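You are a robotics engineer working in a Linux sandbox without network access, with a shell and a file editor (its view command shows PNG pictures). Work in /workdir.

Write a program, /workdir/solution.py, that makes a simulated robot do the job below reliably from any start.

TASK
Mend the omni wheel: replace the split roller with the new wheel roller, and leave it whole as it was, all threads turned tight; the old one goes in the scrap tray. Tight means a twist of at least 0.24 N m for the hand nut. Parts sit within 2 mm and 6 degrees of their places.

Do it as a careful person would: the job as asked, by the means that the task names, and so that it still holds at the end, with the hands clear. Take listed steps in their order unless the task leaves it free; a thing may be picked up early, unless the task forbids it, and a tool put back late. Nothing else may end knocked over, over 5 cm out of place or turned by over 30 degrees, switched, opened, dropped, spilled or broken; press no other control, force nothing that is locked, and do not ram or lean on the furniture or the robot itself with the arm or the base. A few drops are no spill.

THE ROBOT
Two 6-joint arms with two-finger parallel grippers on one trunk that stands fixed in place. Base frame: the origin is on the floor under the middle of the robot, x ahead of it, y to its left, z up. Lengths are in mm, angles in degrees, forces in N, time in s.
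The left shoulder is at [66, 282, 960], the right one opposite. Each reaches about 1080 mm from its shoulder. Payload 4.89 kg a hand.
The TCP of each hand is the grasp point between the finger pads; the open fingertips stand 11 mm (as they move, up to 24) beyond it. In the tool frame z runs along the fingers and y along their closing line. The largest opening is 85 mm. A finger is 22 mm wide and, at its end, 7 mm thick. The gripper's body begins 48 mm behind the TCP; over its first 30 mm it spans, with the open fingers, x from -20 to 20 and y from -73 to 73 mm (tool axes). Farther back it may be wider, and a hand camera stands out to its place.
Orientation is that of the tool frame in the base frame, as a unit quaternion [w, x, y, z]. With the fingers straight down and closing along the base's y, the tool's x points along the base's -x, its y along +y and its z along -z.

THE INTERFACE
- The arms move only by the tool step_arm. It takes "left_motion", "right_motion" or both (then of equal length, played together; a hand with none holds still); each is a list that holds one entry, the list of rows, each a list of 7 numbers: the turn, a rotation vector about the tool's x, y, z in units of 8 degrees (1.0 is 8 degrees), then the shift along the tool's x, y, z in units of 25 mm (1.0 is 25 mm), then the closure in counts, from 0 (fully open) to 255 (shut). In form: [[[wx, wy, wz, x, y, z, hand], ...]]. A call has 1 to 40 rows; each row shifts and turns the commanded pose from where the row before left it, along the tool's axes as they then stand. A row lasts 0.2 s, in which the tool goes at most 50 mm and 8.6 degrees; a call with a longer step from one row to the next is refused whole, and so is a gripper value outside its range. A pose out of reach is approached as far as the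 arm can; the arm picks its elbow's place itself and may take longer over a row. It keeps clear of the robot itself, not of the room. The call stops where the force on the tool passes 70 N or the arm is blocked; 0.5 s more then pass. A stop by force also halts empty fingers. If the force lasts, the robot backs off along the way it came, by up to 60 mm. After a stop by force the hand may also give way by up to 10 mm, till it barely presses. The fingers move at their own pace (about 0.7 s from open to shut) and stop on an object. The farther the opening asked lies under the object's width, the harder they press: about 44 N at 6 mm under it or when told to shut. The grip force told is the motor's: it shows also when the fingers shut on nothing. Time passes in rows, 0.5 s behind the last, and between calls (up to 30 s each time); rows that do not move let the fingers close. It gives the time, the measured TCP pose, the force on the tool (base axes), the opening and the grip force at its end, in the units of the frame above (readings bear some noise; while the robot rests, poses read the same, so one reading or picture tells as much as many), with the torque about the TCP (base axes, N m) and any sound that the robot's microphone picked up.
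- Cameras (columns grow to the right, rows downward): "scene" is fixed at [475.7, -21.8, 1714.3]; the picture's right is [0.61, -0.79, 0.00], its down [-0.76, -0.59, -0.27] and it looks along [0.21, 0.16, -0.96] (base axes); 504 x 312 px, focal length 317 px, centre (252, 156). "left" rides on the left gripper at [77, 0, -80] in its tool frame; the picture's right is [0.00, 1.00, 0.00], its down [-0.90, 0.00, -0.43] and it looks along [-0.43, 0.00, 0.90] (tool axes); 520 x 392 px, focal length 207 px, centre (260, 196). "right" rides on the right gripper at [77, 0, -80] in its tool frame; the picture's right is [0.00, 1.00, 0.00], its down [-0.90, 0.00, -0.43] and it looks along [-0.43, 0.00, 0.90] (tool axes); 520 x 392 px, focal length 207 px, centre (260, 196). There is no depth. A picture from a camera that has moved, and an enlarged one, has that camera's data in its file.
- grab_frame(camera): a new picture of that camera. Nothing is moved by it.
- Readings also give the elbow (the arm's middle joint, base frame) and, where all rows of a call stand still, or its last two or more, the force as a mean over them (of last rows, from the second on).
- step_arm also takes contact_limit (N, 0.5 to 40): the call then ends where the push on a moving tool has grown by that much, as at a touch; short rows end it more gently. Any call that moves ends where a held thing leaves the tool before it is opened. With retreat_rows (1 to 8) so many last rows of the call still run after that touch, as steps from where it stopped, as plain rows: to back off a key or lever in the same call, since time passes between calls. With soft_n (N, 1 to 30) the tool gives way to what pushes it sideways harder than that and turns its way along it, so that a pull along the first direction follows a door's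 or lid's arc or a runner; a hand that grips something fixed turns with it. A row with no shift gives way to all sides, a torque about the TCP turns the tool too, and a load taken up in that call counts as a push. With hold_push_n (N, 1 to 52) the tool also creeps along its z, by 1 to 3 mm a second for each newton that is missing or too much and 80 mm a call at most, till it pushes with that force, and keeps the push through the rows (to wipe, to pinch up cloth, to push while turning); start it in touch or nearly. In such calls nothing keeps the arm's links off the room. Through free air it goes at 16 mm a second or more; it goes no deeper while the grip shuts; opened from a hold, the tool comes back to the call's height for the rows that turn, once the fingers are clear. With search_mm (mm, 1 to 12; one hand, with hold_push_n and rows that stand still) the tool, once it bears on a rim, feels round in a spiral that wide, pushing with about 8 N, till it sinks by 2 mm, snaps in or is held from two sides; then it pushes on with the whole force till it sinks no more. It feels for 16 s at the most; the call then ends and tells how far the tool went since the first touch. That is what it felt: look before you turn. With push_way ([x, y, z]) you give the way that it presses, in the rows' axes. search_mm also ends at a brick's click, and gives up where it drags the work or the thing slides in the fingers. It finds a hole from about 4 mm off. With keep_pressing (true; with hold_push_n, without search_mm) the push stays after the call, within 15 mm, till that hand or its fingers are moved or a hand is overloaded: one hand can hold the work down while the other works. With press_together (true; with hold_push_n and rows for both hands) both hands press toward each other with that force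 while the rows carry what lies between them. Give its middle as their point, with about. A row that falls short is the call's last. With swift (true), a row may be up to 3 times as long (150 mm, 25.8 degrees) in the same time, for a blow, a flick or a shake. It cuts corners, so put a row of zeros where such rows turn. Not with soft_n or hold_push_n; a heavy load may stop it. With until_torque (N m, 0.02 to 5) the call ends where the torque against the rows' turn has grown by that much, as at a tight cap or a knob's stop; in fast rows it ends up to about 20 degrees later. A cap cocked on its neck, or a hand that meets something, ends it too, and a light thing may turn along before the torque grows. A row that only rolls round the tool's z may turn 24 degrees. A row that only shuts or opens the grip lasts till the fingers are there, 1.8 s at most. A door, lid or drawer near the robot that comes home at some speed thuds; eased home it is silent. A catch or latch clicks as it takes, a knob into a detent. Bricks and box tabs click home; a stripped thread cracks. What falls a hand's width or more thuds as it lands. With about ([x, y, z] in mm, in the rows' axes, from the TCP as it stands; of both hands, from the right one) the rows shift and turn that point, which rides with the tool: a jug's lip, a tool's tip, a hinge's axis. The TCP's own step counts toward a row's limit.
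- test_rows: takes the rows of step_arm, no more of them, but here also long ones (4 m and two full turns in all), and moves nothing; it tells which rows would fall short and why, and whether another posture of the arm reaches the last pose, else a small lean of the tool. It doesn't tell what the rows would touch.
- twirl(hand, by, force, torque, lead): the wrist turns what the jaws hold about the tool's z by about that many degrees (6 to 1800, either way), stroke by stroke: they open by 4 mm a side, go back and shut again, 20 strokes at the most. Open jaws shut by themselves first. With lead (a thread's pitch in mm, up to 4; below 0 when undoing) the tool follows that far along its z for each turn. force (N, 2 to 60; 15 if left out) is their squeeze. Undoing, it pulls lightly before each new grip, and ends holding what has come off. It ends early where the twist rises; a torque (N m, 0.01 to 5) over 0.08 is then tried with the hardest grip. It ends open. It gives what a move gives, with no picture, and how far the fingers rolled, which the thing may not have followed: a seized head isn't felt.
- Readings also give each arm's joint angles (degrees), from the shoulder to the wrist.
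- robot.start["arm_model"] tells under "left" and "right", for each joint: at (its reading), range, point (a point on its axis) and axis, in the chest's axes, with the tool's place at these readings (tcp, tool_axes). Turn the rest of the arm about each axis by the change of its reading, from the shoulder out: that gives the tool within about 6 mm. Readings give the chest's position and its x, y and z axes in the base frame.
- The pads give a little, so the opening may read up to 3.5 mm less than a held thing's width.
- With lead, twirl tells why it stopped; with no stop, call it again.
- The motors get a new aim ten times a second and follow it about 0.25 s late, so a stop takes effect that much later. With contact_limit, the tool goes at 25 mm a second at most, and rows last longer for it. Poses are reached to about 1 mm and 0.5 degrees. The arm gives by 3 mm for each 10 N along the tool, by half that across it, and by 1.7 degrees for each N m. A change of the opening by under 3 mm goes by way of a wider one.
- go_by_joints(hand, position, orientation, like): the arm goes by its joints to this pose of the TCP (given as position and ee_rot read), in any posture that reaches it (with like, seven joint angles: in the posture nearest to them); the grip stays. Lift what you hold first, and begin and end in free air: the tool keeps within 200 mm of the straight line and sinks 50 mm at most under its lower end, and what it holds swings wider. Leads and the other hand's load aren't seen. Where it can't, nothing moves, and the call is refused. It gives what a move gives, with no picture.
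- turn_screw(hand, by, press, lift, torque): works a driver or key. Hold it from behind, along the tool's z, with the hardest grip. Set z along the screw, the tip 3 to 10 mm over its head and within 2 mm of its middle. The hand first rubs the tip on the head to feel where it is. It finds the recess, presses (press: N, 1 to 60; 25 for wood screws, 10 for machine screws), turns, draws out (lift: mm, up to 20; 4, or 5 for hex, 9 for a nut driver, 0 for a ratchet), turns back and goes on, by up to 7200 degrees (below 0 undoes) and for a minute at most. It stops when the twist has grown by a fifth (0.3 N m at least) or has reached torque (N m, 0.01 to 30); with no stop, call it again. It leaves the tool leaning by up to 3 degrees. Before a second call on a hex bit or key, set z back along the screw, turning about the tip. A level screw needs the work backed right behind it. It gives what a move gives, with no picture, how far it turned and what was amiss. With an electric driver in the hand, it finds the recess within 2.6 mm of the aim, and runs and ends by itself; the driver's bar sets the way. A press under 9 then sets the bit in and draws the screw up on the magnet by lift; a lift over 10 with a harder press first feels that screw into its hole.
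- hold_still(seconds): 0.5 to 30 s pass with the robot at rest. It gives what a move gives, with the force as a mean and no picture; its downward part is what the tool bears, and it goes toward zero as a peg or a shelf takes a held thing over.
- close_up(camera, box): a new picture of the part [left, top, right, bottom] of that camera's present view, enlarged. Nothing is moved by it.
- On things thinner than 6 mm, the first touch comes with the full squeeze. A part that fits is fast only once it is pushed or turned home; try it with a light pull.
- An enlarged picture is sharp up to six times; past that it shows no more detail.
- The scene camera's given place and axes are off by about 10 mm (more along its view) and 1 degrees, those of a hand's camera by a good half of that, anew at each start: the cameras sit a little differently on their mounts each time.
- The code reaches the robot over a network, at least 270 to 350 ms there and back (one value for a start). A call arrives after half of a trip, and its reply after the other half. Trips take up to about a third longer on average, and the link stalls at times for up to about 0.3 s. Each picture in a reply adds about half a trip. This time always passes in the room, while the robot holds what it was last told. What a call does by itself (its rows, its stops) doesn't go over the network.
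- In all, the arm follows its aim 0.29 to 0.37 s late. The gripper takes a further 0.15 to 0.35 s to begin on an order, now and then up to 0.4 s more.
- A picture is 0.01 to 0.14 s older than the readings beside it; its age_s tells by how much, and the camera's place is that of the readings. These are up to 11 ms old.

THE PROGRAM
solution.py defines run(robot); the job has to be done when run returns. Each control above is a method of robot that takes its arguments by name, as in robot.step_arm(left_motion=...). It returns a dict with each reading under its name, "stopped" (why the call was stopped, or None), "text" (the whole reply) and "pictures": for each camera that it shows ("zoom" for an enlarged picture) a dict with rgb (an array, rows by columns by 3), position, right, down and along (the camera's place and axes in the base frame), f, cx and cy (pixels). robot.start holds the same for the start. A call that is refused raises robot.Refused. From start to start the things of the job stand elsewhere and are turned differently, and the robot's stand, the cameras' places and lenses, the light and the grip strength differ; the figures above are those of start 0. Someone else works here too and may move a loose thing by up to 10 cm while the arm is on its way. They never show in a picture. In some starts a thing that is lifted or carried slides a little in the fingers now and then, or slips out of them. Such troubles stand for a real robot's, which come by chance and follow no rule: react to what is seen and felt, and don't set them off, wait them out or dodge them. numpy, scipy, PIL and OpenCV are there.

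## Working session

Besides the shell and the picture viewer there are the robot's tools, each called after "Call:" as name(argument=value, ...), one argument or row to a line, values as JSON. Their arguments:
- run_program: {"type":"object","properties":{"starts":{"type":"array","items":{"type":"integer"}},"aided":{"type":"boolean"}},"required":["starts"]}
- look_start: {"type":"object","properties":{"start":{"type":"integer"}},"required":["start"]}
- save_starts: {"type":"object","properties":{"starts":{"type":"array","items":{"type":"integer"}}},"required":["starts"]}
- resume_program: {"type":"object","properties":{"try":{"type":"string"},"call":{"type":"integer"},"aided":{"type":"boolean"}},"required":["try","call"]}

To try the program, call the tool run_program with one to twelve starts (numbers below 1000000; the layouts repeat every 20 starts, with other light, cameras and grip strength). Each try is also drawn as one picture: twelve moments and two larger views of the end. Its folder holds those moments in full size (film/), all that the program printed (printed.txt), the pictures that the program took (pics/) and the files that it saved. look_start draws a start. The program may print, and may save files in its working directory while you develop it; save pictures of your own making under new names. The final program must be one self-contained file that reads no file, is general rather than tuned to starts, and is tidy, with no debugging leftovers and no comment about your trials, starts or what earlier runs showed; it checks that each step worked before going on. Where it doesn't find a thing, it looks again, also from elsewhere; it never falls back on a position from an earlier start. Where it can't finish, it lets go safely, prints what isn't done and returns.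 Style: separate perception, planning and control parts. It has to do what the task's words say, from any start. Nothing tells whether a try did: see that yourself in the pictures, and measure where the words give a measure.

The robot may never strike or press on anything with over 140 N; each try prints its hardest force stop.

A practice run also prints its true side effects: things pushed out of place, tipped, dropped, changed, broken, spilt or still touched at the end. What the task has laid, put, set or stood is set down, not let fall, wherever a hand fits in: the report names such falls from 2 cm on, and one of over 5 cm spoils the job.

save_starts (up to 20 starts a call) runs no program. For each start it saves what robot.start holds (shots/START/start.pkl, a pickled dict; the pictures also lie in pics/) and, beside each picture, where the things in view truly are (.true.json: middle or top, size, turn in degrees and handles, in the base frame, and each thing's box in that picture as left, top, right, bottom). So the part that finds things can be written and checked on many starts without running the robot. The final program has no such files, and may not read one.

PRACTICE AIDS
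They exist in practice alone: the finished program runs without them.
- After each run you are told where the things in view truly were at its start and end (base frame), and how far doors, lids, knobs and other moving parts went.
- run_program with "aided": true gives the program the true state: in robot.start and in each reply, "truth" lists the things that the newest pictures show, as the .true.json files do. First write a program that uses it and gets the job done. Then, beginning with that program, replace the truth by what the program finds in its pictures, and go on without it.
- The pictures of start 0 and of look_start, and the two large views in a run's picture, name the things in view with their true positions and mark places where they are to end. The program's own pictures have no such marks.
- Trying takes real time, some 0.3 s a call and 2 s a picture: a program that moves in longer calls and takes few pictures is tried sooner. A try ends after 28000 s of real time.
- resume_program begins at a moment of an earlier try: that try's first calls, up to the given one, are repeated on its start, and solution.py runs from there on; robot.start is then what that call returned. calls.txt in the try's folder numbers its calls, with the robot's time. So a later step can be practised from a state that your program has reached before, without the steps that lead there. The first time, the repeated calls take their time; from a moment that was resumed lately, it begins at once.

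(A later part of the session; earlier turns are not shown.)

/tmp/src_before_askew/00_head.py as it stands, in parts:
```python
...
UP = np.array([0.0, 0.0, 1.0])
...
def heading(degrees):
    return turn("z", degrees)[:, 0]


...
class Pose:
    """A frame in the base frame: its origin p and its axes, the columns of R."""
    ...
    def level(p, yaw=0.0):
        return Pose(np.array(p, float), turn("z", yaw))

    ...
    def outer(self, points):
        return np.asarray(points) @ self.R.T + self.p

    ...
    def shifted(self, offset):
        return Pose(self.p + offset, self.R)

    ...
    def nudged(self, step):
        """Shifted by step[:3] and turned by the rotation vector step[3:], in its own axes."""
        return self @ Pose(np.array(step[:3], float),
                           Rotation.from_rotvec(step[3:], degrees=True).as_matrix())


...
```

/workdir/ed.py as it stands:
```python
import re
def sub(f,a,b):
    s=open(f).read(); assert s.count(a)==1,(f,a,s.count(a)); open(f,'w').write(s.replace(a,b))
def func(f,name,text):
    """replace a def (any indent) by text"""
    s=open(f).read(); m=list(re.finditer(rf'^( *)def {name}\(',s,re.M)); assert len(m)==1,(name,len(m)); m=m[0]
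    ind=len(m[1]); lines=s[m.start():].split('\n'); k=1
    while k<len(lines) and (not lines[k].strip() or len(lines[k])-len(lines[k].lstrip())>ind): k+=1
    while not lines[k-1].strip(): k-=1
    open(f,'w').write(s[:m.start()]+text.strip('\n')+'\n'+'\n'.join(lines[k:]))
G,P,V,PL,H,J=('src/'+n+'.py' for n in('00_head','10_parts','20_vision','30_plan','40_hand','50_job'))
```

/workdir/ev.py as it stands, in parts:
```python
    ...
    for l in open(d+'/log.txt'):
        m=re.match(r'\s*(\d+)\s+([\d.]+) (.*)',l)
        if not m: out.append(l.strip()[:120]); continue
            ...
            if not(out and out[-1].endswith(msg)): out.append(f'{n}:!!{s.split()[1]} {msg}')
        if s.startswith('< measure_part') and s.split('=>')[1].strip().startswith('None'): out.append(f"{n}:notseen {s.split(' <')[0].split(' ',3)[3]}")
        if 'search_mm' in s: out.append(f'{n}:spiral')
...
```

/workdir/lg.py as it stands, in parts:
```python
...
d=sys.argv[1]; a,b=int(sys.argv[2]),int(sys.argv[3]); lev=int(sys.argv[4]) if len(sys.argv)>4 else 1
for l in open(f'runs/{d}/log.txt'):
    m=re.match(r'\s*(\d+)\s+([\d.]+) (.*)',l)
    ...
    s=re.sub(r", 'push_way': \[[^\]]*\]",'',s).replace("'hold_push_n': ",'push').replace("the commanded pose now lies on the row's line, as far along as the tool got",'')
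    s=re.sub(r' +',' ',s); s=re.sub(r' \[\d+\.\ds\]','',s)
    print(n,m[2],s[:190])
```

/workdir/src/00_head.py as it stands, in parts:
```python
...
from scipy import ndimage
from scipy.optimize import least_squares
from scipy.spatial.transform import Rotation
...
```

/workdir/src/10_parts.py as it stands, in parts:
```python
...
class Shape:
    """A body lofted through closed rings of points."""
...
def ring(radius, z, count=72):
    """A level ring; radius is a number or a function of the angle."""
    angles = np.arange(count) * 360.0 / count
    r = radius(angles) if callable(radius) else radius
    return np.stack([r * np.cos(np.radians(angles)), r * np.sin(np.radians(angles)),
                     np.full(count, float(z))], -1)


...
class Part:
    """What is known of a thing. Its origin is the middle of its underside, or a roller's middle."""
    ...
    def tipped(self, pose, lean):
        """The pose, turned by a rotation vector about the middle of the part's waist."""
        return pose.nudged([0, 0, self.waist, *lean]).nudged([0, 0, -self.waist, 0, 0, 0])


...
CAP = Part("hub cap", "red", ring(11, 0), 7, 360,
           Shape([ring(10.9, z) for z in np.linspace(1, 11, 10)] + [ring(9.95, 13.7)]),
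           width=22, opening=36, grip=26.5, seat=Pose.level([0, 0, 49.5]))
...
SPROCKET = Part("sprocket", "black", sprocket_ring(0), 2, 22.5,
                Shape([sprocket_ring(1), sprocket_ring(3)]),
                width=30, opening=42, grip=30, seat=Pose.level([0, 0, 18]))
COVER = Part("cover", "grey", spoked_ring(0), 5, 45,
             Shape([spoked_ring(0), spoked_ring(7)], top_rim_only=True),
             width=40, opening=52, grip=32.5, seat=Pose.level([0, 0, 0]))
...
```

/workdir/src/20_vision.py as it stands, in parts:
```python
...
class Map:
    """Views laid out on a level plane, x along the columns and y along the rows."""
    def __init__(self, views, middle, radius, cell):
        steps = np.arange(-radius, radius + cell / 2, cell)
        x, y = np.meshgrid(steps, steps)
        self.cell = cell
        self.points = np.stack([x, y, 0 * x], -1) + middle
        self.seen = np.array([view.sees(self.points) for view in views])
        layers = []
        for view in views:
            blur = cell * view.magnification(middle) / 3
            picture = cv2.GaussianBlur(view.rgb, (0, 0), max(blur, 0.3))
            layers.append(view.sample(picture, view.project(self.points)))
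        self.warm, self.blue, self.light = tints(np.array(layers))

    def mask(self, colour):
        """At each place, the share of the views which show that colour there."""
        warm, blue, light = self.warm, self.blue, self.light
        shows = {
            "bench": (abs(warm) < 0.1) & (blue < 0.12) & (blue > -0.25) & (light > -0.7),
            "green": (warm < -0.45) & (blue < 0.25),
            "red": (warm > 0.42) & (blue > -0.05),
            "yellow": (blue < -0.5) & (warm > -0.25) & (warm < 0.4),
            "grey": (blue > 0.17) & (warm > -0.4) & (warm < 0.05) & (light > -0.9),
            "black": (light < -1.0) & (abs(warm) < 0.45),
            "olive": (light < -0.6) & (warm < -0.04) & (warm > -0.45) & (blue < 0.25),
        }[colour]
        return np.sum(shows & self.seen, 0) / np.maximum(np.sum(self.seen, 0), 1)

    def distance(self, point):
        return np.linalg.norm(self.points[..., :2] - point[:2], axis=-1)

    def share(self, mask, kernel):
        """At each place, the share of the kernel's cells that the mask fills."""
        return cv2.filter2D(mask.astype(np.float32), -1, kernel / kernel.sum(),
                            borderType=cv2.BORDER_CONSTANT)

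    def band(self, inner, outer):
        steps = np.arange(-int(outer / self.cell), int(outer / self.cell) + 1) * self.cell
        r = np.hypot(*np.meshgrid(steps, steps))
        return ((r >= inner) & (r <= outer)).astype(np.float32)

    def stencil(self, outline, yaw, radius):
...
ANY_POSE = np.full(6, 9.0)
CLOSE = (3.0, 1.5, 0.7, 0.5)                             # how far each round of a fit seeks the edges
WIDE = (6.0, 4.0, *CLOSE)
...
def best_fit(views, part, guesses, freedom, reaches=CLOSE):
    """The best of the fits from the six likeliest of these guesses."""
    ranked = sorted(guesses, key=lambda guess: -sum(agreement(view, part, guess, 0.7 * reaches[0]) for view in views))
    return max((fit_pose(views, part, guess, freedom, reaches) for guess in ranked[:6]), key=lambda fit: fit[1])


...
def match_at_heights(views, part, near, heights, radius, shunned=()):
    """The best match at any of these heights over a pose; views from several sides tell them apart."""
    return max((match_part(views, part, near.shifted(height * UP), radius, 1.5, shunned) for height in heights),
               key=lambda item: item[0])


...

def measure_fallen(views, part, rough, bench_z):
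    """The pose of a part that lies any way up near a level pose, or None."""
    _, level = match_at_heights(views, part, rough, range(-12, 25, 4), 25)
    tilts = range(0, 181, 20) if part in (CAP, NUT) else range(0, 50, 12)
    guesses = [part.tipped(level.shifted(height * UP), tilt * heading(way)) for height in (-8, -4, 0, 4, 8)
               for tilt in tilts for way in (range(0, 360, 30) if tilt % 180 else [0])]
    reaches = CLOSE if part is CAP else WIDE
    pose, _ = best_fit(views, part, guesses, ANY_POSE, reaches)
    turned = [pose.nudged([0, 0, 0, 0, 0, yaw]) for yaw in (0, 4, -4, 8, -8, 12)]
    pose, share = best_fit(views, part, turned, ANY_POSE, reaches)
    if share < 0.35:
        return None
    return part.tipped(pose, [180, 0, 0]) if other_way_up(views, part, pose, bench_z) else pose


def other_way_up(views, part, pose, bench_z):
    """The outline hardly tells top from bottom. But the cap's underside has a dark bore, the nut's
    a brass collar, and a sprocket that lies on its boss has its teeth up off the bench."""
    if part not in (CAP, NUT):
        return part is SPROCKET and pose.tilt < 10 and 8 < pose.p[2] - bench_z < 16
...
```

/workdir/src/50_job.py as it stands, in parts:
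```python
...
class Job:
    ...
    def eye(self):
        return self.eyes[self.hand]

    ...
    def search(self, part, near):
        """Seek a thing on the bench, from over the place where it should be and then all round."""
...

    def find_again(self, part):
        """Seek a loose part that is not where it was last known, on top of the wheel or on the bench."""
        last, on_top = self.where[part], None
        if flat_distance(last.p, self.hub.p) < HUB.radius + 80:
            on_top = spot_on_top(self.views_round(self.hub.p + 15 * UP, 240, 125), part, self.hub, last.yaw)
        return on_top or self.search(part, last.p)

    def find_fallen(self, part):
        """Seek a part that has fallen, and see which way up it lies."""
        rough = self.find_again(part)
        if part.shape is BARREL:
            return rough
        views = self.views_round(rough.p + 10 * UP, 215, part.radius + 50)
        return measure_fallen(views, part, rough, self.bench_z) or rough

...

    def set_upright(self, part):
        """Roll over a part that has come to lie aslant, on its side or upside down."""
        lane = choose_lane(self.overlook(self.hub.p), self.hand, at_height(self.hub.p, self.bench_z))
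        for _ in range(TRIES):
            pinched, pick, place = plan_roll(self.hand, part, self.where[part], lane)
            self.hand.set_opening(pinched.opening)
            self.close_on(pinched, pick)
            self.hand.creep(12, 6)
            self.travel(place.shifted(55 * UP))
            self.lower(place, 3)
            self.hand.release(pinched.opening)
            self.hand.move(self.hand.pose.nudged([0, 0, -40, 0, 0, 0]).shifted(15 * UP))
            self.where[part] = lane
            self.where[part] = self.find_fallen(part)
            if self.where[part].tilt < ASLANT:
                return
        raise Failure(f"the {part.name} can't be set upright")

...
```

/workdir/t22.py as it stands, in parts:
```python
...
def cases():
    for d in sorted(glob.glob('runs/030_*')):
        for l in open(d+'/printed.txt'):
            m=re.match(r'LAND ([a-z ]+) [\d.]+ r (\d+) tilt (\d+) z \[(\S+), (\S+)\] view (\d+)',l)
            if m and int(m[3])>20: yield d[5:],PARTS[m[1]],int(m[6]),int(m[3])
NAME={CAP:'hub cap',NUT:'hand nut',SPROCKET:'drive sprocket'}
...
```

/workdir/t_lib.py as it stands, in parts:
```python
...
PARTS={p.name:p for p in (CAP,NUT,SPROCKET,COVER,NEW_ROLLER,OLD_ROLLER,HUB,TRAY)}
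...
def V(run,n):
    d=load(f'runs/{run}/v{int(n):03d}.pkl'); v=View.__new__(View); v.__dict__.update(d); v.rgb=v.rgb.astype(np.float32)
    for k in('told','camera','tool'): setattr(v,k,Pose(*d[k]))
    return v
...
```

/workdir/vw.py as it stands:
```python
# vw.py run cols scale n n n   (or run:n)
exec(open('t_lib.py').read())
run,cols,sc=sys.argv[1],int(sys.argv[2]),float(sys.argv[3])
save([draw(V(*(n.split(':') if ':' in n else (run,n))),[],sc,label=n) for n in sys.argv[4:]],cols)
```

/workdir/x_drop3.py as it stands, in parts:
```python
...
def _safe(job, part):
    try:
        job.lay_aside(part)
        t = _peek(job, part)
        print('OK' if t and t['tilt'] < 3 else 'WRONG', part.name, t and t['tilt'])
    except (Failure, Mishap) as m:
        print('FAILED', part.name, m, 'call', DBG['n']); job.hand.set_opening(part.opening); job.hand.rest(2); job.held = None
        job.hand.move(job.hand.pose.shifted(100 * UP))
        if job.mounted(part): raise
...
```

View /workdir/v/a.png

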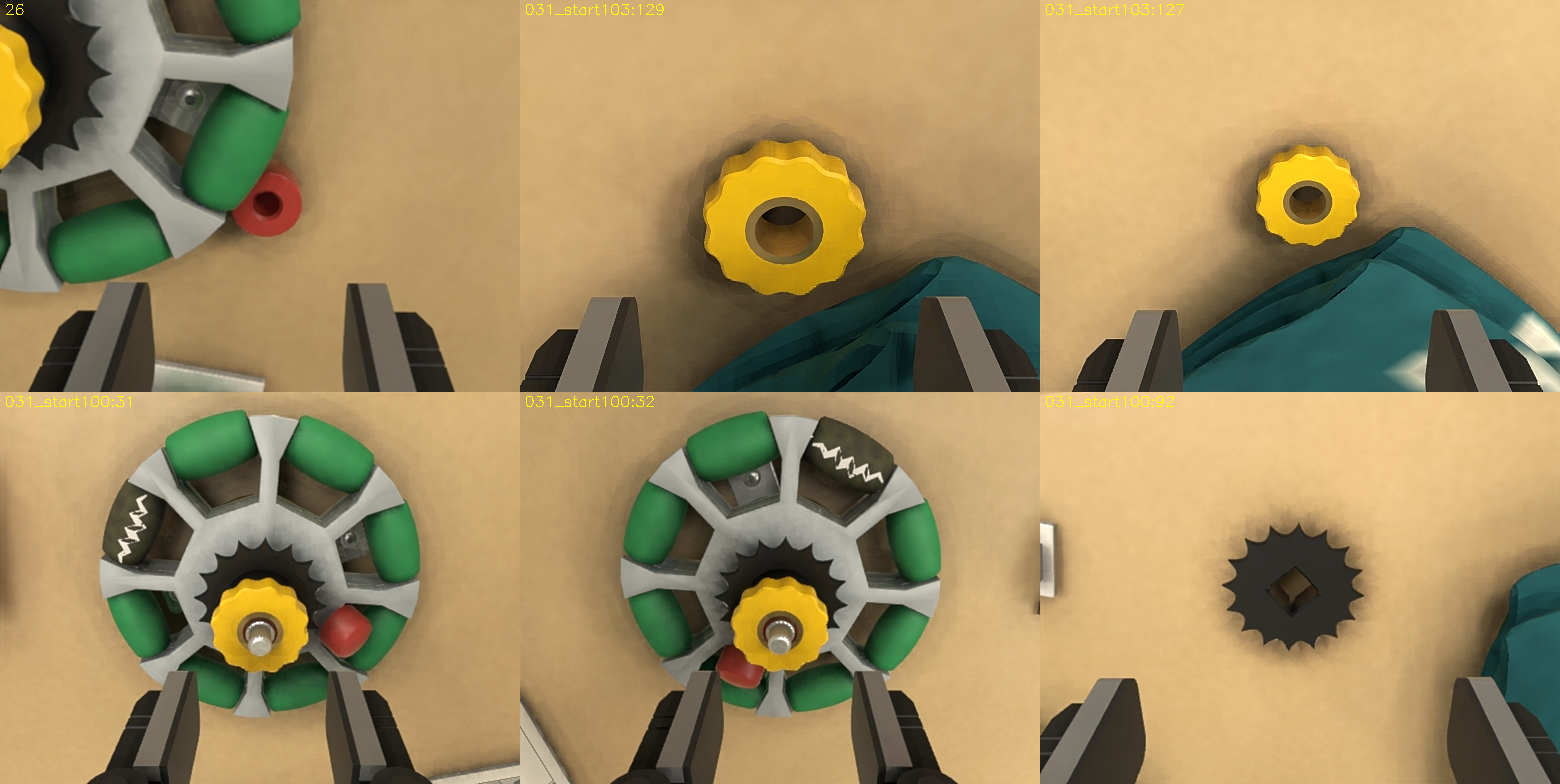

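```bash
cd /workdir && cat > lf.py <<'EOF'
# lf.py run from to : the recovery's course in short
import sys,re
d=sys.argv[1]; a,b=int(sys.argv[2]),int(sys.argv[3]); last=None
for l in open(f'runs/{d}/log.txt'):
    m=re.match(r'\s*(\d+)\s+([\d.]+) (.*)',l)
    if not m or not a<=int(m[1])<=b: continue
    s=re.sub(r' +',' ',m[3].strip()); s=re.sub(r' \[\d+\.\ds\]','',s); o=None
    if s.startswith('@ view') and 'TRUE' in s and not re.search('TRUE wheel (cover|hub)',s): last=s.split()[2]+' '+s.split('TRUE')[1]
    if s.startswith('DROP'): o=re.sub(r"'(name|size)': [^:]*, '","'",s)
    if s.startswith(('< measure_fallen','< measure_part')): o=f"{s.split()[1][8:]} => {s.split('=>')[1]} | v{last}"
    if s.startswith(('< plan_roll','< choose_lane','< spot_on_top','< search','< lower','< plan_')): o=s.split()[1]+' =>'+s.split('=>')[1]
    if s.startswith('!!') and not s.split()[1] in('find_again','find_fallen','recover','shift','take','lay_aside','grasp','set_upright'): o=s
    if s.startswith('.') and ('STOP' in s or 'heard' in s or 'reach' in s or re.match(r'\. [lr]1 g255',s)): o=s[:130]
    if o: print(m[1],o[:200])
EOF
python lf.py 031_start101 320 661; echo; python lf.py 031_start102 407 582; echo; python lf.py 031_start103 683 946
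```

```text
320 DROP sprocket {'centre': [556.0, 18.0, 749.0], 'yaw': 4.0, 'tilt': 177, 'foot_top_z': [739.0, 759.0]}
321 !! set_down Mishap dropped
332 spot_on_top => None
336 search => <[557.37 17.36 740. ] y-135.5 t0.0>
342 fallen =>  <[556.19 18.12 756.42] y-131.3 t3.0> | v108  drive sprocket [556.0, 18.0, 749.0] y4.0 t177
346 choose_lane => <[700.98 179.03 740. ] y52.3 t0.0>
346 plan_roll => (sprocket, <[556.09 18.09 769.82] y-127.7 t0.0>, <[700.98 179.03 755.4 ] y-127.7 t0.0>)
350 . l1 g255 p=[556.5 18.3 769.5] y52.0 F=[-0.5 -0.2 0.5] Tz=0.0 w=52.3
353 lower => 14.20
360 search => <[700.98 179.03 740. ] y52.3 t0.0>
366 fallen =>  <[700.76 177.98 755.89] y50.0 t1.1> | v115  drive sprocket [701.0, 178.0, 748.0] y5.0 t180
366 plan_roll => (sprocket, <[697.63 173.96 771.06] y-127.7 t40.0>, <[711.94 193.2 740.51] y-127.7 t65.0>)
370 . l1 g255 p=[697.6 174. 771.2] y52.2 F=[-0.5 1.2 2.4] Tz=0.02 w=52.1
374 lower => 25.99
381 search => <[670.98 139.03 740. ] y52.3 t0.0>
387 fallen =>  None | v120  drive sprocket [671.0, 141.0, 748.0] y8.0 t180
389 part =>  None | v121  drive sprocket [671.0, 141.0, 748.0] y8.0 t180
395 spot_on_top => None
399 search => <[670.98 141.53 740. ] y52.3 t0.0>
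401 part =>  None | v127  drive sprocket [671.0, 141.0, 748.0] y8.0 t180
407 spot_on_top => None
411 search => <[670.98 141.53 740. ] y52.3 t0.0>
413 part =>  None | v133  drive sprocket [671.0, 141.0, 748.0] y8.0 t180
419 spot_on_top => None
423 search => <[670.98 141.53 740. ] y52.3 t0.0>
425 part =>  None | v139  drive sprocket [671.0, 141.0, 748.0] y8.0 t180
431 spot_on_top => None
435 search => <[670.98 141.53 740. ] y52.3 t0.0>
435 !! locate Mishap the sprocket doesn't lie so that it can be taken
446 spot_on_top => None
450 search => <[670.98 141.53 740. ] y52.3 t0.0>
456 fallen =>  <[671.5 141.03 755.8 ] y75.5 t1.0> | v154  drive sprocket [671.0, 141.0, 748.0] y8.0 t180
460 choose_lane => <[556.05 74.08 740. ] y52.3 t0.0>
460 plan_roll => (sprocket, <[671.49 141.06 769.2 ] y-127.7 t0.0>, <[556.05 74.08 755.4 ] y-127.7 t0.0>)
466 . l1 g255 p=[671. 141. 768.8] y52.2 F=[-1.4 -0.8 -0.2] Tz=0.0 w=51.7
469 lower => 12.90
478 spot_on_top => None
482 search => <[558.55 74.08 740. ] y52.3 t0.0>
488 fallen =>  <[556.82 73.7 755.78] y52.5 t1.0> | v164  drive sprocket [557.0, 74.0, 748.0] y8.0 t180
488 plan_roll => (sprocket, <[553.7 69.68 770.95] y-127.7 t40.0>, <[567. 88.26 740.51] y-127.7 t65.0>)
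494 . l1 g255 p=[554.2 70.3 770.5] y52.2 F=[-0.7 -0.7 0.7] Tz=0.02 w=51.7
498 lower => 24.89
507 spot_on_top => None
511 search => <[556.05 74.08 740. ] y52.3 t0.0>
517 fallen =>  <[557.73 76.74 739.74] y52.1 t0.5> | v172  drive sprocket [558.0, 77.0, 748.0] y-83.0 t0
519 part =>  <[557.7 76.61 739.74] y52.3 t0.5> | v173  drive sprocket [558.0, 77.0, 748.0] y-83.0 t0
525 . l1 g255 p=[557.6 76.5 769.7] y-22.1 F=[ 0. -0.3 0.5] Tz=-0.01 w=29.6
536 . l1 g255 p=[555.7 47.2 770.3] y-24.8 F=[-1.2 -0.1 -0.4] Tz=0.0 w=29.4
542 DROP sprocket {'centre': [605.0, 30.0, 767.0], 'yaw': -87.0, 'tilt': 68, 'foot_top_z': [734.0, 800.0]}
543 !! set_down Mishap dropped
554 spot_on_top => <[621.23 23.01 767. ] y-81.3 t0.0>
560 fallen =>  None | v183  split roller [624.0, 12.0, 764.0] y-88.0 t15
562 part =>  None | v184  split roller [624.0, 12.0, 764.0] y-88.0 t15
568 spot_on_top => <[622.73 24.51 767. ] y-81.3 t0.0>
570 part =>  None | v188  split roller [624.0, 12.0, 764.0] y-88.0 t15
576 spot_on_top => <[621.23 23.01 767. ] y-81.3 t0.0>
578 part =>  None | v192  split roller [624.0, 12.0, 764.0] y-88.0 t15
584 spot_on_top => <[621.23 23.01 767. ] y-81.3 t0.0>
586 part =>  None | v196  split roller [624.0, 12.0, 764.0] y-88.0 t15
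592 spot_on_top => <[621.23 23.01 767. ] y-81.3 t0.0>
592 !! locate Mishap the sprocket doesn't lie so that it can be taken
603 spot_on_top => <[622.79 24.44 767. ] y-81.3 t0.0>
609 fallen =>  None | v207  split roller [624.0, 12.0, 764.0] y-88.0 t15
611 part =>  None | v208  split roller [624.0, 12.0, 764.0] y-88.0 t15
617 spot_on_top => <[621.29 22.94 767. ] y-81.3 t0.0>
619 part =>  None | v212  split roller [624.0, 12.0, 764.0] y-88.0 t15
625 spot_on_top => <[622.79 24.44 767. ] y-81.3 t0.0>
627 part =>  None | v216  split roller [624.0, 12.0, 764.0] y-88.0 t15
633 spot_on_top => <[621.29 22.94 767. ] y-81.3 t0.0>
635 part =>  None | v220  split roller [624.0, 12.0, 764.0] y-88.0 t15
641 spot_on_top => <[621.29 24.44 767. ] y-81.3 t0.0>
641 !! locate Mishap the sprocket doesn't lie so that it can be taken
652 spot_on_top => <[621.24 23.02 767. ] y-81.3 t0.0>
658 fallen =>  None | v231  split roller [624.0, 12.0, 764.0] y-88.0 t15

407 DROP sprocket {'centre': [591.0, 13.0, 788.0], 'yaw': -146.0, 'tilt': 14, 'foot_top_z': [772.0, 805.0]}
408 !! set_down Mishap dropped
419 spot_on_top => <[590.5 15.17 779. ] y174.9 t0.0>
425 fallen =>  <[590.35 14.33 780.52] y170.6 t14.3> | v113  drive sprocket [591.0, 13.0, 788.0] y-146.0 t14
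429 choose_lane => <[ 655.15 -100.18 740. ] y51.6 t0.0>
429 plan_roll => (sprocket, <[590.48 13.85 797.85] y-75.2 t0.0>, <[657.52 -97.19 754.92] y-128.4 t14.3>)
435 . l1 g255 p=[590.7 14.2 797. ] y-255.3 F=[-0.3 0.3 0.7] Tz=0.02 w=52.5
438 lower => 7.88
445 search => <[ 652.65 -100.18 740. ] y51.6 t0.0>
451 fallen =>  <[653.94 -97.74 739.91] y48.1 t0.6> | v120  drive sprocket [654.0, -98.0, 748.0] y160.0 t0
453 part =>  <[653.85 -97.84 739.9 ] y48.1 t0.0> | v121  drive sprocket [654.0, -98.0, 748.0] y160.0 t0
459 . l1 g255 p=[654.1 -97.7 769.5] y-31.4 F=[-0.3 0.6 0.1] Tz=0.01 w=29.2
462 . l13 g136 p=[633.5 -69.6 792.2] y-30.2 F=[ 0.2 -0.4 1. ] Tz=0.0 w=39.9 heard: thud
469 . l1 g255 p=[629.7 -56.8 769.2] y-29.9 F=[ 0.6 -0.1 -0.5] Tz=-0.01 w=29.5
481 . l1 g255 p=[601.5 4.5 803.3] y-56.1 F=[ 0.5 -0.1 0.4] Tz=0.04 w=29.4
491 . l1 g255 p=[625. -61.8 769.6] y-29.9 F=[ 0.1 -0.6 0.6] Tz=0.0 w=29.0
494 . l13 g136 p=[634.4 -71.3 790.9] y-30.7 F=[-0.4 0.4 0.1] Tz=-0.01 w=39.5 heard: thud
501 . l1 g255 p=[635.7 -81.1 769.2] y-31.1 F=[-1.1 0.8 0.2] Tz=0.03 w=29.1
513 . l1 g255 p=[630.6 -67.4 770.2] y-30.4 F=[-0.2 0.4 0.4] Tz=0.02 w=29.2
519 DROP sprocket {'centre': [650.0, -96.0, 748.0], 'yaw': 157.0, 'tilt': 180, 'foot_top_z': [740.0, 756.0]}
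520 !! set_down Mishap dropped
531 spot_on_top => None
535 search => <[651.31 -97.7 740. ] y-176.8 t0.0>
541 fallen =>  <[650.16 -96.02 755.79] y179.3 t0.8> | v137  drive sprocket [650.0, -96.0, 748.0] y157.0 t180
545 choose_lane => <[ 589.97 -225.16 740. ] y51.6 t0.0>
545 plan_roll => (sprocket, <[650.16 -95.99 769.19] y-128.4 t0.0>, <[ 589.97 -225.16 755.4 ] y-128.4 t0.0>)
550 . l1 g255 p=[650.3 -96.3 769. ] y51.2 F=[ 0.4 0.1 -0.2] Tz=0.0 w=51.3
550 !! close_on Mishap the fingers didn't close on the sprocket
579 !! search Failure the sprocket is nowhere to be seen

683 DROP sprocket {'centre': [653.0, 193.0, 748.0], 'yaw': 172.0, 'tilt': 180, 'foot_top_z': [740.0, 756.0]}
684 !! set_down Mishap dropped
695 spot_on_top => None
699 search => <[653.55 192.98 739.9 ] y130.9 t0.0>
705 fallen =>  <[653.16 192.97 756.06] y127.2 t0.2> | v172  drive sprocket [653.0, 193.0, 748.0] y172.0 t180
709 choose_lane => <[ 624.75 -165.42 739.9 ] y51.6 t0.0>
709 plan_roll => (sprocket, <[653.16 192.98 769.46] y-128.4 t0.0>, <[ 624.75 -165.42 755.3 ] y-128.4 t0.0>)
715 . l1 g255 p=[653.1 192.2 769.3] y51.7 F=[-0.9 -0.4 -0.2] Tz=0.02 w=53.5
718 lower => 13.20
725 search => <[ 624.75 -165.42 739.9 ] y51.6 t0.0>
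731 fallen =>  <[ 624.45 -165.56 755.9 ] y44.7 t0.1> | v179  drive sprocket [624.0, -165.0, 748.0] y180.0 t180
731 plan_roll => (sprocket, <[ 621.26 -169.58 771.07] y-128.4 t40.0>, <[ 635.89 -151.39 740.41] y-128.4 t65.0>)
735 . l1 g255 p=[ 621.2 -169.7 771.2] y51.6 F=[ 0.5 -0.3 0.5] Tz=-0.01 w=53.0
738 lower => 26.49
745 search => <[ 639.75 -152.92 739.9 ] y51.6 t0.0>
751 fallen =>  <[ 640.87 -152.3 739.69] y48.9 t0.2> | v184  drive sprocket [641.0, -152.0, 748.0] y94.0 t0
753 part =>  <[ 641.21 -152.17 739.69] y48.9 t0.0> | v185  drive sprocket [641.0, -152.0, 748.0] y94.0 t0
757 . l1 g255 p=[ 641.4 -152. 769.2] y-35.2 F=[-0.1 0.1 -0.7] Tz=0.0 w=29.5
760 . l13 g136 p=[634.8 171.4 791.8] y-11.1 F=[-0.3 -0.3 0.5] Tz=0.0 w=39.7 heard: thud
769 . l1 g255 p=[631.7 169.7 769.8] y-11.1 F=[-0.1 -0.5 0.3] Tz=0.0 w=29.7
775 DROP sprocket {'centre': [623.0, 137.0, 748.0], 'yaw': -146.0, 'tilt': 180, 'foot_top_z': [740.0, 756.0]}
776 !! set_down Mishap dropped
787 spot_on_top => None
791 search => <[624.21 132.76 739.9 ] y113.4 t0.0>
797 fallen =>  None | v197  drive sprocket [623.0, 137.0, 748.0] y-146.0 t180
799 part =>  None | v198  drive sprocket [623.0, 137.0, 748.0] y-146.0 t180
805 spot_on_top => None
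809 search => <[624.21 135.26 739.9 ] y113.4 t0.0>
811 part =>  None | v204  drive sprocket [623.0, 137.0, 748.0] y-146.0 t180
817 spot_on_top => None
821 search => <[624.21 135.26 739.9 ] y113.4 t0.0>
823 part =>  None | v210  drive sprocket [623.0, 137.0, 748.0] y-146.0 t180
829 spot_on_top => None
833 search => <[624.21 135.26 739.9 ] y113.4 t0.0>
835 part =>  None | v216  drive sprocket [623.0, 137.0, 748.0] y-146.0 t180
841 spot_on_top => None
845 search => <[624.21 132.76 739.9 ] y113.4 t0.0>
845 !! locate Mishap the sprocket doesn't lie so that it can be taken
856 spot_on_top => None
860 search => <[621.71 135.26 739.9 ] y113.4 t0.0>
866 fallen =>  <[623.49 136.85 756.18] y101.4 t0.3> | v231  drive sprocket [623.0, 137.0, 748.0] y-146.0 t180
870 choose_lane => <[ 624.69 -165.47 739.9 ] y51.5 t0.0>
870 plan_roll => (sprocket, <[623.49 136.84 769.58] y-128.5 t0.0>, <[ 624.69 -165.47 755.3 ] y-128.5 t0.0>)
874 . l1 g255 p=[623.3 136.5 769.2] y51.5 F=[0.3 0.7 0. ] Tz=0.0 w=52.6
877 lower => 14.00
884 search => <[ 624.69 -167.97 739.9 ] y51.5 t0.0>
890 fallen =>  <[ 623.71 -165.7 756. ] y56.3 t0.3> | v238  drive sprocket [624.0, -165.0, 748.0] y-146.0 t180
890 plan_roll => (sprocket, <[ 620.53 -169.72 771.17] y-128.5 t40.0>, <[ 635.83 -151.44 740.41] y-128.5 t65.0>)
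896 . l1 g255 p=[ 619.9 -169.9 770.6] y51.2 F=[-0.5 -0.3 -0.5] Tz=-0.01 w=52.0
899 lower => 26.59
906 search => <[ 627.19 -165.47 739.9 ] y51.5 t0.0>
912 fallen =>  <[ 626.63 -164.56 740.27] y45.1 t0.1> | v243  drive sprocket [626.0, -164.0, 748.0] y68.0 t0
914 part =>  <[ 626.46 -164.3 740.27] y45.2 t0.0> | v244  drive sprocket [626.0, -164.0, 748.0] y68.0 t0
920 . l1 g255 p=[ 626.1 -165.1 770.8] y-36.1 F=[-0.4 -0.9 0.4] Tz=0.0 w=30.0
922 . l22 g255 p=[629.3 4.2 876.2] y-23.8 F=[ 0.7 -1.6 0.8] Tz=-0.01 w=0.0 STOP heard: thud stopped in row 12 (left hand): the held th
922 !! bring Mishap the sprocket is not in the fingers
922 !! set_down Mishap the sprocket is not in the fingers
933 spot_on_top => None
937 search => <[ 626.98 -112.49 739.9 ] y57.5 t0.0>
943 fallen =>  <[ 627.26 -113.06 740.15] y69.4 t0.2> | v254  drive sprocket [627.0, -113.0, 748.0] y69.0 t0
```

```bash
cd /workdir && python vw.py 031_start101 3 1 82 181 182 183 119 031_start102:139; python lf.py 031_start102 56 386 | grep -v "l1 g255" | cut -c1-170
```

```text
56 DROP hub cap {'centre': [545.0, 145.0, 751.0], 'yaw': -74.0, 'tilt': 90, 'foot_top_z': [736.0, 766.0]}
57 !! set_down Mishap dropped
68 spot_on_top => None
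72 search => <[542.46 143.8 740. ] y-79.6 t0.0>
78 fallen =>  <[537.18 143.26 751.09] y-74.1 t90.0> | v27  hub cap [545.0, 145.0, 751.0] y-74.0 t90
82 choose_lane => <[ 655.39 -100.59 740. ] y51.6 t0.0>
82 plan_roll => (hub cap, <[543.91 145.17 770.59] y15.9 t0.0>, <[666.38 -86.75 748.24] y-128.4 t65.0>)
93 lower => 11.86
100 search => <[ 654.89 -101.09 740. ] y51.6 t0.0>
106 fallen =>  <[656.2 -99.74 739.34] y54.7 t1.0> | v34  hub cap [656.0, -100.0, 747.0] y177.0 t0
108 part =>  <[655.92 -99.76 739.34] y54.7 t0.0> | v35  hub cap [656.0, -100.0, 747.0] y177.0 t0
116 . l13 g160 p=[536.4 168.3 789. ] y-13.1 F=[ 0.2 0.3 -0.3] Tz=0.01 w=31.8 heard: thud
119 DROP hub cap {'centre': [506.0, 130.0, 751.0], 'yaw': 143.0, 'tilt': 90, 'foot_top_z': [737.0, 766.0]}
120 !! set_down Mishap dropped
131 spot_on_top => None
135 search => <[504.16 126.43 740. ] y72.2 t0.0>
141 fallen =>  <[501.58 123.57 750.78] y143.3 t89.7> | v46  hub cap [506.0, 130.0, 751.0] y143.0 t90
145 choose_lane => <[ 655.24 -100.4 740. ] y51.6 t0.0>
145 plan_roll => (hub cap, <[505.84 129.13 770.24] y52.5 t0.0>, <[666.23 -86.56 748.24] y-128.4 t65.0>)
155 lower => 11.86
162 search => <[659.74 -98.4 740. ] y51.6 t0.0>
168 fallen =>  <[658.31 -97.02 738.27] y77.3 t1.8> | v53  hub cap [658.0, -97.0, 747.0] y19.0 t0
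170 part =>  <[658.82 -97.08 738.28] y77.3 t0.0> | v54  hub cap [658.0, -97.0, 747.0] y19.0 t0
181 lower => 0.48
185 part =>  <[536.61 169.06 740. ] y95.7 t0.0> | v57  hub cap [537.0, 169.0, 747.0] y43.0 t0
255 . l13 g120 p=[449.8 9.8 790.8] y-33.1 F=[0.3 0. 0.1] Tz=0.01 w=44.8 heard: thud
277 . l13 g120 p=[446.7 9.1 788.3] y-33.1 F=[-0.1 0.1 -0.7] Tz=-0.02 w=44.7 heard: thud
280 DROP hand nut {'centre': [447.0, 10.0, 758.0], 'yaw': -48.0, 'tilt': 76, 'foot_top_z': [732.0, 785.0]}
281 !! set_down Mishap dropped
292 spot_on_top => None
296 search => <[444.96 8.39 740. ] y-77.9 t0.0>
302 fallen =>  <[451. 15.97 756.54] y1.9 t77.3> | v74  hand nut [447.0, 10.0, 758.0] y-48.0 t76
306 choose_lane => <[ 655.06 -100.42 740. ] y51.6 t0.0>
306 plan_roll => (hand nut, <[446.13 8.67 777.34] y-123.7 t0.0>, <[665.67 -87.05 747.96] y-128.4 t65.0>)
314 lower => 11.74
321 search => <[ 655.21 -102.77 740. ] y51.6 t0.0>
327 fallen =>  <[ 655.12 -101.3 739.9 ] y126.0 t0.1> | v81  hand nut [655.0, -101.0, 747.0] y-84.0 t0
329 part =>  <[ 655.26 -101.45 739.9 ] y125.9 t0.1> | v82  hand nut [655.0, -101.0, 747.0] y-84.0 t0
350 DROP hand nut {'centre': [363.0, 24.0, 747.0], 'yaw': -49.0, 'tilt': 180, 'foot_top_z': [740.0, 754.0]}
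351 !! set_down Mishap dropped
362 spot_on_top => None
386 !! search Failure the hand nut is nowhere to be seen
```

View /workdir/v/a.png

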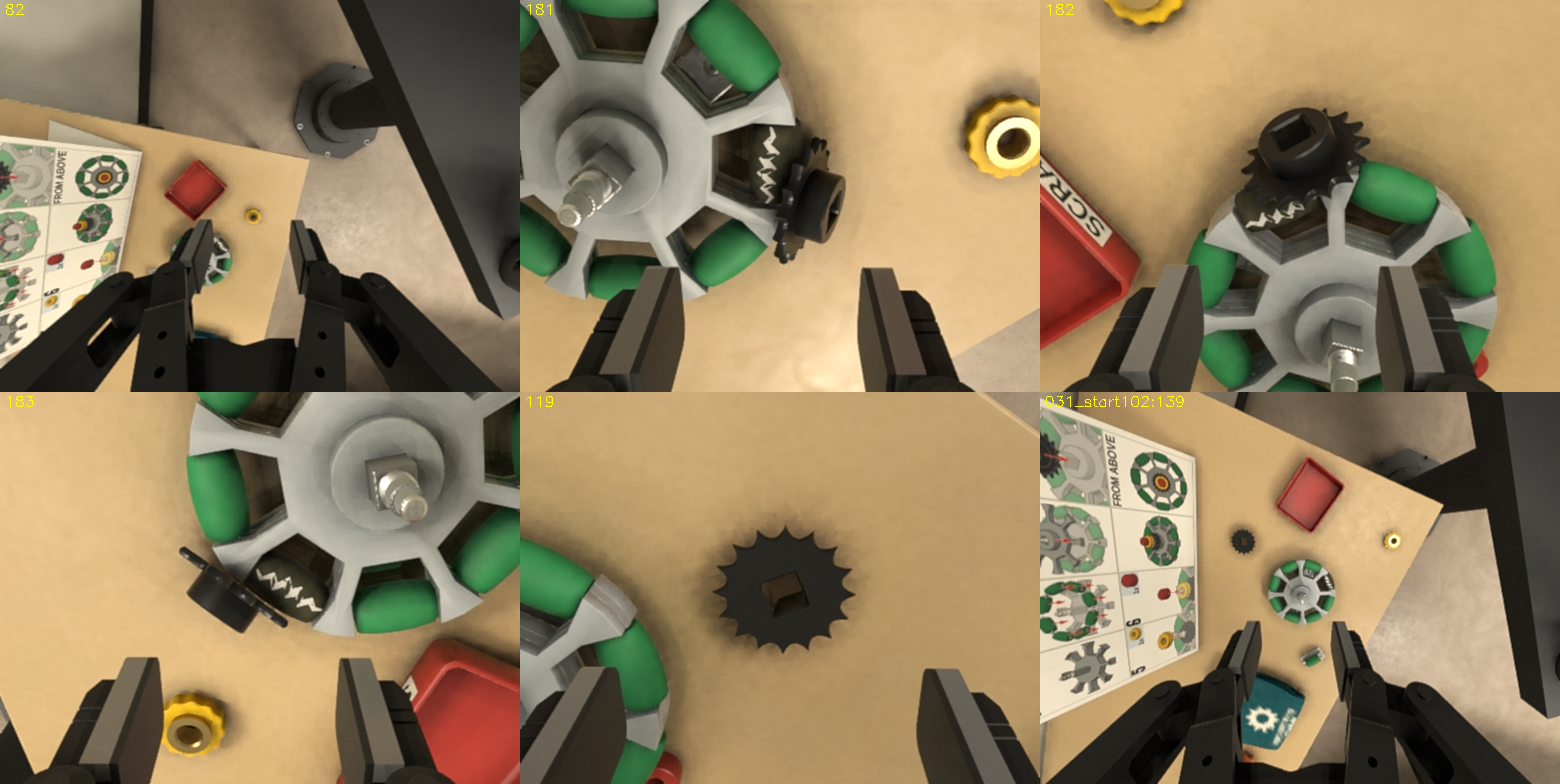

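```bash
cd /workdir && cat > t27.py <<'EOF'
# redo every logged measure_fallen (and run 030's views) with the present code, against the truth
exec(open('t22.py').read().split("def measure_tumbled")[0])
from multiprocessing import Pool
NAME[COVER]='wheel cover'
def logged(g):
    for d in sorted(glob.glob(f'runs/{g}_*')):
        seen=set()
        for l in open(d+'/log.txt'):
            m=re.search(r'measure_fallen \(([^)]*)\) ([a-z ]+?) <\[([^\]]*)\] y(\S+) t',l)
            if m:
                key=(m[2],tuple(round(float(x)/4) for x in m[3].split()))
                if key in seen: continue
                seen.add(key)
                yield d[5:],m[2],[int(x) for x in re.findall(r'\d+',m[1])],([float(x) for x in m[3].split()],float(m[4]))
def one(c):
    run,name,ns,rough=c; part=PARTS[name]; vs=[V(run,n) for n in ns]
    t=[t for v in vs for t in v.truth if t['name']==NAME[part]]
    if not t: return f'{run} {ns[0]} {name} no truth'
    t=t[0]; c=np.array(t['centre'])
    rough=Pose.level(*rough) if rough else Pose.level(c+[4,-5,-10],0)
    t0=time.process_time(); pose=measure_fallen(vs,part,rough,740); dt=time.process_time()-t0
    if pose is None: return f'{run} {ns[0]} {name} tilt {t["tilt"]} NONE'
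    e=pose.outer([0,0,t['size'][2]/2])-c
    return f'{run} {ns[0]} {name} tilt {t["tilt"]} fit {pose.tilt:.0f} {e.round(1)} {dt:.1f}s'+(' BAD' if abs(pose.tilt-t['tilt'])>6 or np.linalg.norm(e)>3.5 else '')
if __name__=='__main__':
    cs=[(run,part.name,[n,n+1],None) for run,part,n,tilt in cases()]+[c for g in sys.argv[2:] for c in logged(g)]
    cs=[c for c in cs if sys.argv[1] in c[1] or sys.argv[1]=='all']
    with Pool(2) as p: rs=p.map(one,cs,1)
    print(len(rs),'cases; slowest',max(float(re.search(r'([\d.]+)s',r.split(']')[-1])[1]) for r in rs if ']' in r)); print('\n'.join(r for r in rs if 'BAD' in r or 'NONE' in r))
EOF
time python t27.py all 031
```

```text
63 cases; slowest 5.0
030_start100 32 sprocket tilt 33 NONE
030_start106 40 sprocket tilt 59 NONE
031_start101 113 sprocket tilt 180 NONE
031_start101 118 sprocket tilt 180 NONE
031_start101 181 sprocket tilt 68 NONE
031_start101 205 sprocket tilt 68 NONE
real	1m42.461s
user	3m18.148s
sys	0m2.013s
```

```bash
cd /workdir && cp -r src src_031 && cat > e7.py <<'EOF'
from ed import *
sub(P,'''COVER = Part("cover"''','''SPROCKET_DISC = replace(SPROCKET, shape=Shape([ring(24.8, 1), ring(24.8, 3)]))      # its teeth blurred
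COVER = Part("cover"''')
func(V,'measure_fallen','''
def measure_fallen(views, part, rough, bench_z):
    """The pose of a part that lies any way up near a level pose, or None."""
    _, level = match_at_heights(views, part, rough, range(-12, 25, 4), 25)
    tilts = {COVER: range(0, 50, 12), SPROCKET: range(0, 91, 15)}.get(part, range(0, 181, 20))
    guesses = [part.tipped(level.shifted(height * UP), tilt * heading(way)) for height in (-8, -4, 0, 4, 8)
               for tilt in tilts for way in (range(0, 360, 30) if tilt % 180 else [0])]
    reaches = CLOSE if part is CAP else WIDE
    if part is SPROCKET:
        pose, _ = best_fit(views, SPROCKET_DISC, guesses, ANY_POSE, (12.0, 8.0, 6.0, 4.0))
    else:
        pose, _ = best_fit(views, part, guesses, ANY_POSE, reaches)
    turned = [pose.nudged([0, 0, 0, 0, 0, yaw]) for yaw in (0, 4, -4, 8, -8, 12)]
    pose, share = best_fit(views, part, turned, ANY_POSE, reaches)
    print(part.name, level.p.round(), pose.p.round(), round(pose.tilt), share)
    if share < 0.35:
        return None
    return part.tipped(pose, [180, 0, 0]) if other_way_up(views, part, pose, bench_z) else pose
''')
EOF
python e7.py; time python t27.py sprocket 031; python vw.py 030_start100 4 0.75 32 33 030_start106:40 030_start106:41
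```

```text
sprocket [522.  11. 746.] [520.  11. 752.] 1 0.705685618729097
sprocket [564.  66. 802.] [558.  69. 812.] 31 0.205761316872428
sprocket [753. 168. 748.] [751. 168. 752.] 0 0.7924107142857143
sprocket [561.  16. 740.] [560.  15. 742.] 33 0.24107142857142858
sprocket [676. 138. 740.] [672. 141. 752.] 1 0.8004484304932735
sprocket [620.  22. 759.] [620.  20. 774.] 44 0.19642857142857142
sprocket [591.  16. 779.] [590.  14. 781.] 14 0.5711111111111111
sprocket [652. -97. 748.] [650. -96. 752.] 1 0.7901785714285714
sprocket [ 625. -166.  748.] [ 624. -166.  752.] 0 0.8577777777777778
sprocket [ 642. -152.  736.] [ 641. -152.  740.] 0 0.9598214285714286
sprocket [625. 133. 748.] [623. 137. 752.] 0 0.7044444444444444
sprocket [ 626. -165.  736.] [ 627. -165.  740.] 0 0.9444444444444444
sprocket [758.  70. 786.] [752.  70. 789.] 17 0.3412969283276451
sprocket [634. -84. 750.] [633. -84. 752.] 1 0.7416107382550335
sprocket [658. 216. 744.] [656. 214. 752.] 1 0.8088888888888889
sprocket [703. 175. 744.] [701. 178. 752.] 1 0.7254464285714286
sprocket [559.  72. 744.] [557.  74. 752.] 1 0.765625
sprocket [558.  76. 736.] [558.  77. 740.] 0 0.9170403587443946
sprocket [620.  23. 763.] [614.  29. 753.] 24 0.2159090909090909
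sprocket [655. -98. 736.] [654. -98. 740.] 1 0.9196428571428571
sprocket [656. 190. 744.] [653. 193. 752.] 0 0.7959641255605381
sprocket [625. 132. 748.] [623. 137. 752.] 0 0.6897321428571429
sprocket [ 625. -167.  744.] [ 624. -166.  752.] 0 0.8459821428571429
sprocket [ 627. -113.  732.] [ 627. -113.  740.] 0 0.9422222222222222
24 cases; slowest 3.9
030_start100 32 sprocket tilt 33 NONE
030_start106 40 sprocket tilt 59 NONE
031_start101 106 sprocket tilt 177 NONE
031_start101 181 sprocket tilt 68 NONE
031_start101 205 sprocket tilt 68 NONE
real	0m36.275s
user	1m8.912s
sys	0m0.667s
```

View /workdir/v/a.png

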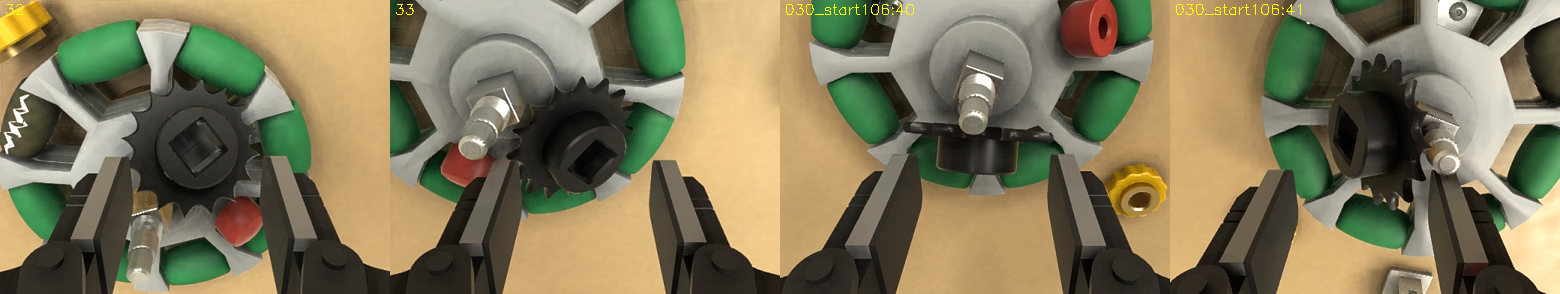

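```bash
cd /workdir && cp src_031/*.py src/ && cat > e7.py <<'EOF'
from ed import *
func(V,'measure_fallen','''
def measure_fallen(views, part, rough, bench_z):
    """The pose of a part that lies any way up near a level pose, or None."""
    _, level = match_at_heights(views, part, rough, range(-12, 25, 4), 25)
    tilts = {COVER: range(0, 50, 12), SPROCKET: range(0, 80, 15)}.get(part, range(0, 181, 20))
    leans = [tilt * heading(way) for tilt in tilts for way in (range(0, 360, 30) if tilt % 180 else [0])]
    guesses = [part.tipped(level.nudged([0, 0, height, 0, 0, yaw]), lean) for lean in leans
               for height in (-8, -4, 0, 4, 8) for yaw in ((0, 7.5, 15) if part is SPROCKET else [0])]
    reaches = CLOSE if part is CAP else WIDE
    pose, _ = best_fit(views, part, guesses, ANY_POSE, reaches)
    turned = [pose.nudged([0, 0, 0, 0, 0, yaw]) for yaw in (0, 4, -4, 8, -8, 12)]
    pose, share = best_fit(views, part, turned, ANY_POSE, reaches)
    if share < 0.35:
        return None
    return part.tipped(pose, [180, 0, 0]) if other_way_up(views, part, pose, bench_z) else pose
''')
EOF
python e7.py; time python t27.py sprocket 031
```

```text
24 cases; slowest 7.7
030_start100 32 sprocket tilt 33 NONE
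030_start106 40 sprocket tilt 59 NONE
031_start101 106 sprocket tilt 177 NONE
031_start101 118 sprocket tilt 180 NONE
031_start101 181 sprocket tilt 68 NONE
031_start101 205 sprocket tilt 68 NONE
real	1m21.673s
user	2m36.991s
sys	0m0.787s
```

```bash
cd /workdir && cp src_031/*.py src/ && cat > e7.py <<'EOF'
from ed import *
sub(G,'import least_squares','import least_squares, minimize')
sub(V,'''        self.cell = cell
''','''        self.views, self.cell = views, cell
''')
sub(V,'''    def mask(self, colour):
        """At each place, the share of the views which show that colour there."""
        warm, blue, light = self.warm, self.blue, self.light
        shows = {''','''    def shows(self, colour):
        """For each view, where it shows that colour."""
        warm, blue, light = self.warm, self.blue, self.light
        return self.seen & {''')
sub(V,'''        }[colour]
        return np.sum(shows & self.seen, 0) / np.maximum(np.sum(self.seen, 0), 1)
''','''        }[colour]

    def mask(self, colour):
        """At each place, the share of the views which show that colour there."""
        return np.sum(self.shows(colour), 0) / np.maximum(np.sum(self.seen, 0), 1)

    def silhouettes(self, solids):
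        """For each view, the cells that some convex solids hide."""
        corner, hidden = self.points[0, 0], np.zeros(self.seen.shape, np.uint8)
        for view, layer in zip(self.views, hidden):
            for solid in solids:
                rays = solid - view.camera.p
                cells = (view.camera.p + rays * (corner[2] - view.camera.p[2]) / rays[:, 2:] - corner) / self.cell
                cv2.fillConvexPoly(layer, cv2.convexHull(np.int32(16 * cells[:, :2])), 1, shift=4)
        return hidden
''')
func(V,'measure_fallen','''
def fit_silhouette(views, part, guesses):
    """The pose, near one of the guesses, in which the part best covers its colour in all the views."""
    chart = Map(views, guesses[0].outer([0, 0, part.waist]), part.radius + 35, 0.8)
    worth = 2.0 * chart.shows(part.colour) - chart.seen
    solids = ([np.vstack([ring(r, z0, 24), ring(r, z1, 24)]) for r, z0, z1 in ((24.8, 0, 4), (15, 4, 16))]
              if part is SPROCKET else [part.shape.rings[[0, -2, -1], ::4].reshape(-1, 3)])

    def moved(pose, x):
        return part.tipped(pose.shifted(x[:3]), [3 * x[3], 3 * x[4], 0])

    def cost(pose):
        return -np.sum(worth * chart.silhouettes([pose.outer(solid) for solid in solids]))

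    simplex = np.vstack([np.zeros(5), 4 * np.eye(5)])
    return min((moved(guess, minimize(lambda x: cost(moved(guess, x)), simplex[0], method="Nelder-Mead",
                                      options={"initial_simplex": simplex, "maxfev": 250}).x)
                for guess in sorted(guesses, key=cost)[:8]), key=cost)


def measure_fallen(views, part, rough, bench_z):
    """The pose of a part that lies any way up near a level pose, or None."""
    _, level = match_at_heights(views, part, rough, range(-12, 25, 4), 25)
    tilts = range(0, 50, 12) if part is COVER else range(0, 181, 20)
    guesses = [part.tipped(level.shifted(height * UP), tilt * heading(way)) for height in (-8, -4, 0, 4, 8)
               for tilt in tilts for way in (range(0, 360, 30) if tilt % 180 else [0])]
    pose = fit_silhouette(views, part, guesses)
    if os.environ.get('RAW'): return pose
    turned = [pose.nudged([0, 0, 0, 0, 0, yaw]) for yaw in (0, 4, -4, 8, -8, 12)]
    pose, share = best_fit(views, part, turned, ANY_POSE, CLOSE)
    if share < 0.35:
        return None
    return part.tipped(pose, [180, 0, 0]) if other_way_up(views, part, pose, bench_z) else pose
''')
EOF
python e7.py; time RAW=1 python t27.py sprocket 031
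```

```text
24 cases; slowest 1.2
030_start101 31 sprocket tilt 180 fit 170 [ 0.3 -0.9 -2. ] 0.6s BAD
030_start102 36 sprocket tilt 180 fit 173 [ 0.7 -0.9 -2. ] 0.6s BAD
030_start106 40 sprocket tilt 59 fit 126 [-8.6 -9.7  6.3] 0.7s BAD
031_start100 84 sprocket tilt 180 fit 61 [-2.2 -4.3  4.6] 1.0s BAD
031_start100 91 sprocket tilt 180 fit 61 [-2.6 -4.5  4.9] 0.9s BAD
031_start101 106 sprocket tilt 177 fit 146 [  5.9  -2.6 -10.7] 0.9s BAD
031_start101 113 sprocket tilt 180 fit 134 [ 6.6 -4.7 -9.3] 1.1s BAD
031_start101 118 sprocket tilt 180 fit 133 [  7.7  -4.6 -10.5] 0.9s BAD
031_start101 162 sprocket tilt 180 fit 133 [ 5.5 -6.1 -9.1] 1.2s BAD
031_start101 170 sprocket tilt 0 fit 155 [  1.3  -3.3 -16.6] 1.2s BAD
031_start101 181 sprocket tilt 68 fit 50 [  9.8 -10.6  -3.1] 1.0s BAD
031_start101 205 sprocket tilt 68 fit 49 [  9.9 -11.1  -2.5] 1.2s BAD
031_start102 118 sprocket tilt 0 fit 174 [  0.1  -0.1 -14.5] 1.1s BAD
031_start102 135 sprocket tilt 180 fit 171 [ 1.4 -0.8 -4.3] 1.0s BAD
031_start103 170 sprocket tilt 180 fit 142 [ 3.9 -5.2 -7.2] 1.2s BAD
031_start103 177 sprocket tilt 180 fit 173 [ 1.5 -1.4 -3.9] 1.2s BAD
031_start103 195 sprocket tilt 180 fit 149 [ 2.6 -7.8 -5.7] 1.0s BAD
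031_start103 229 sprocket tilt 180 fit 154 [ 2.5 -6.5 -5.1] 1.0s BAD
031_start103 236 sprocket tilt 180 fit 133 [ 5.  -5.2 -5.8] 1.0s BAD
real	0m12.708s
user	0m23.595s
sys	0m0.888s
```

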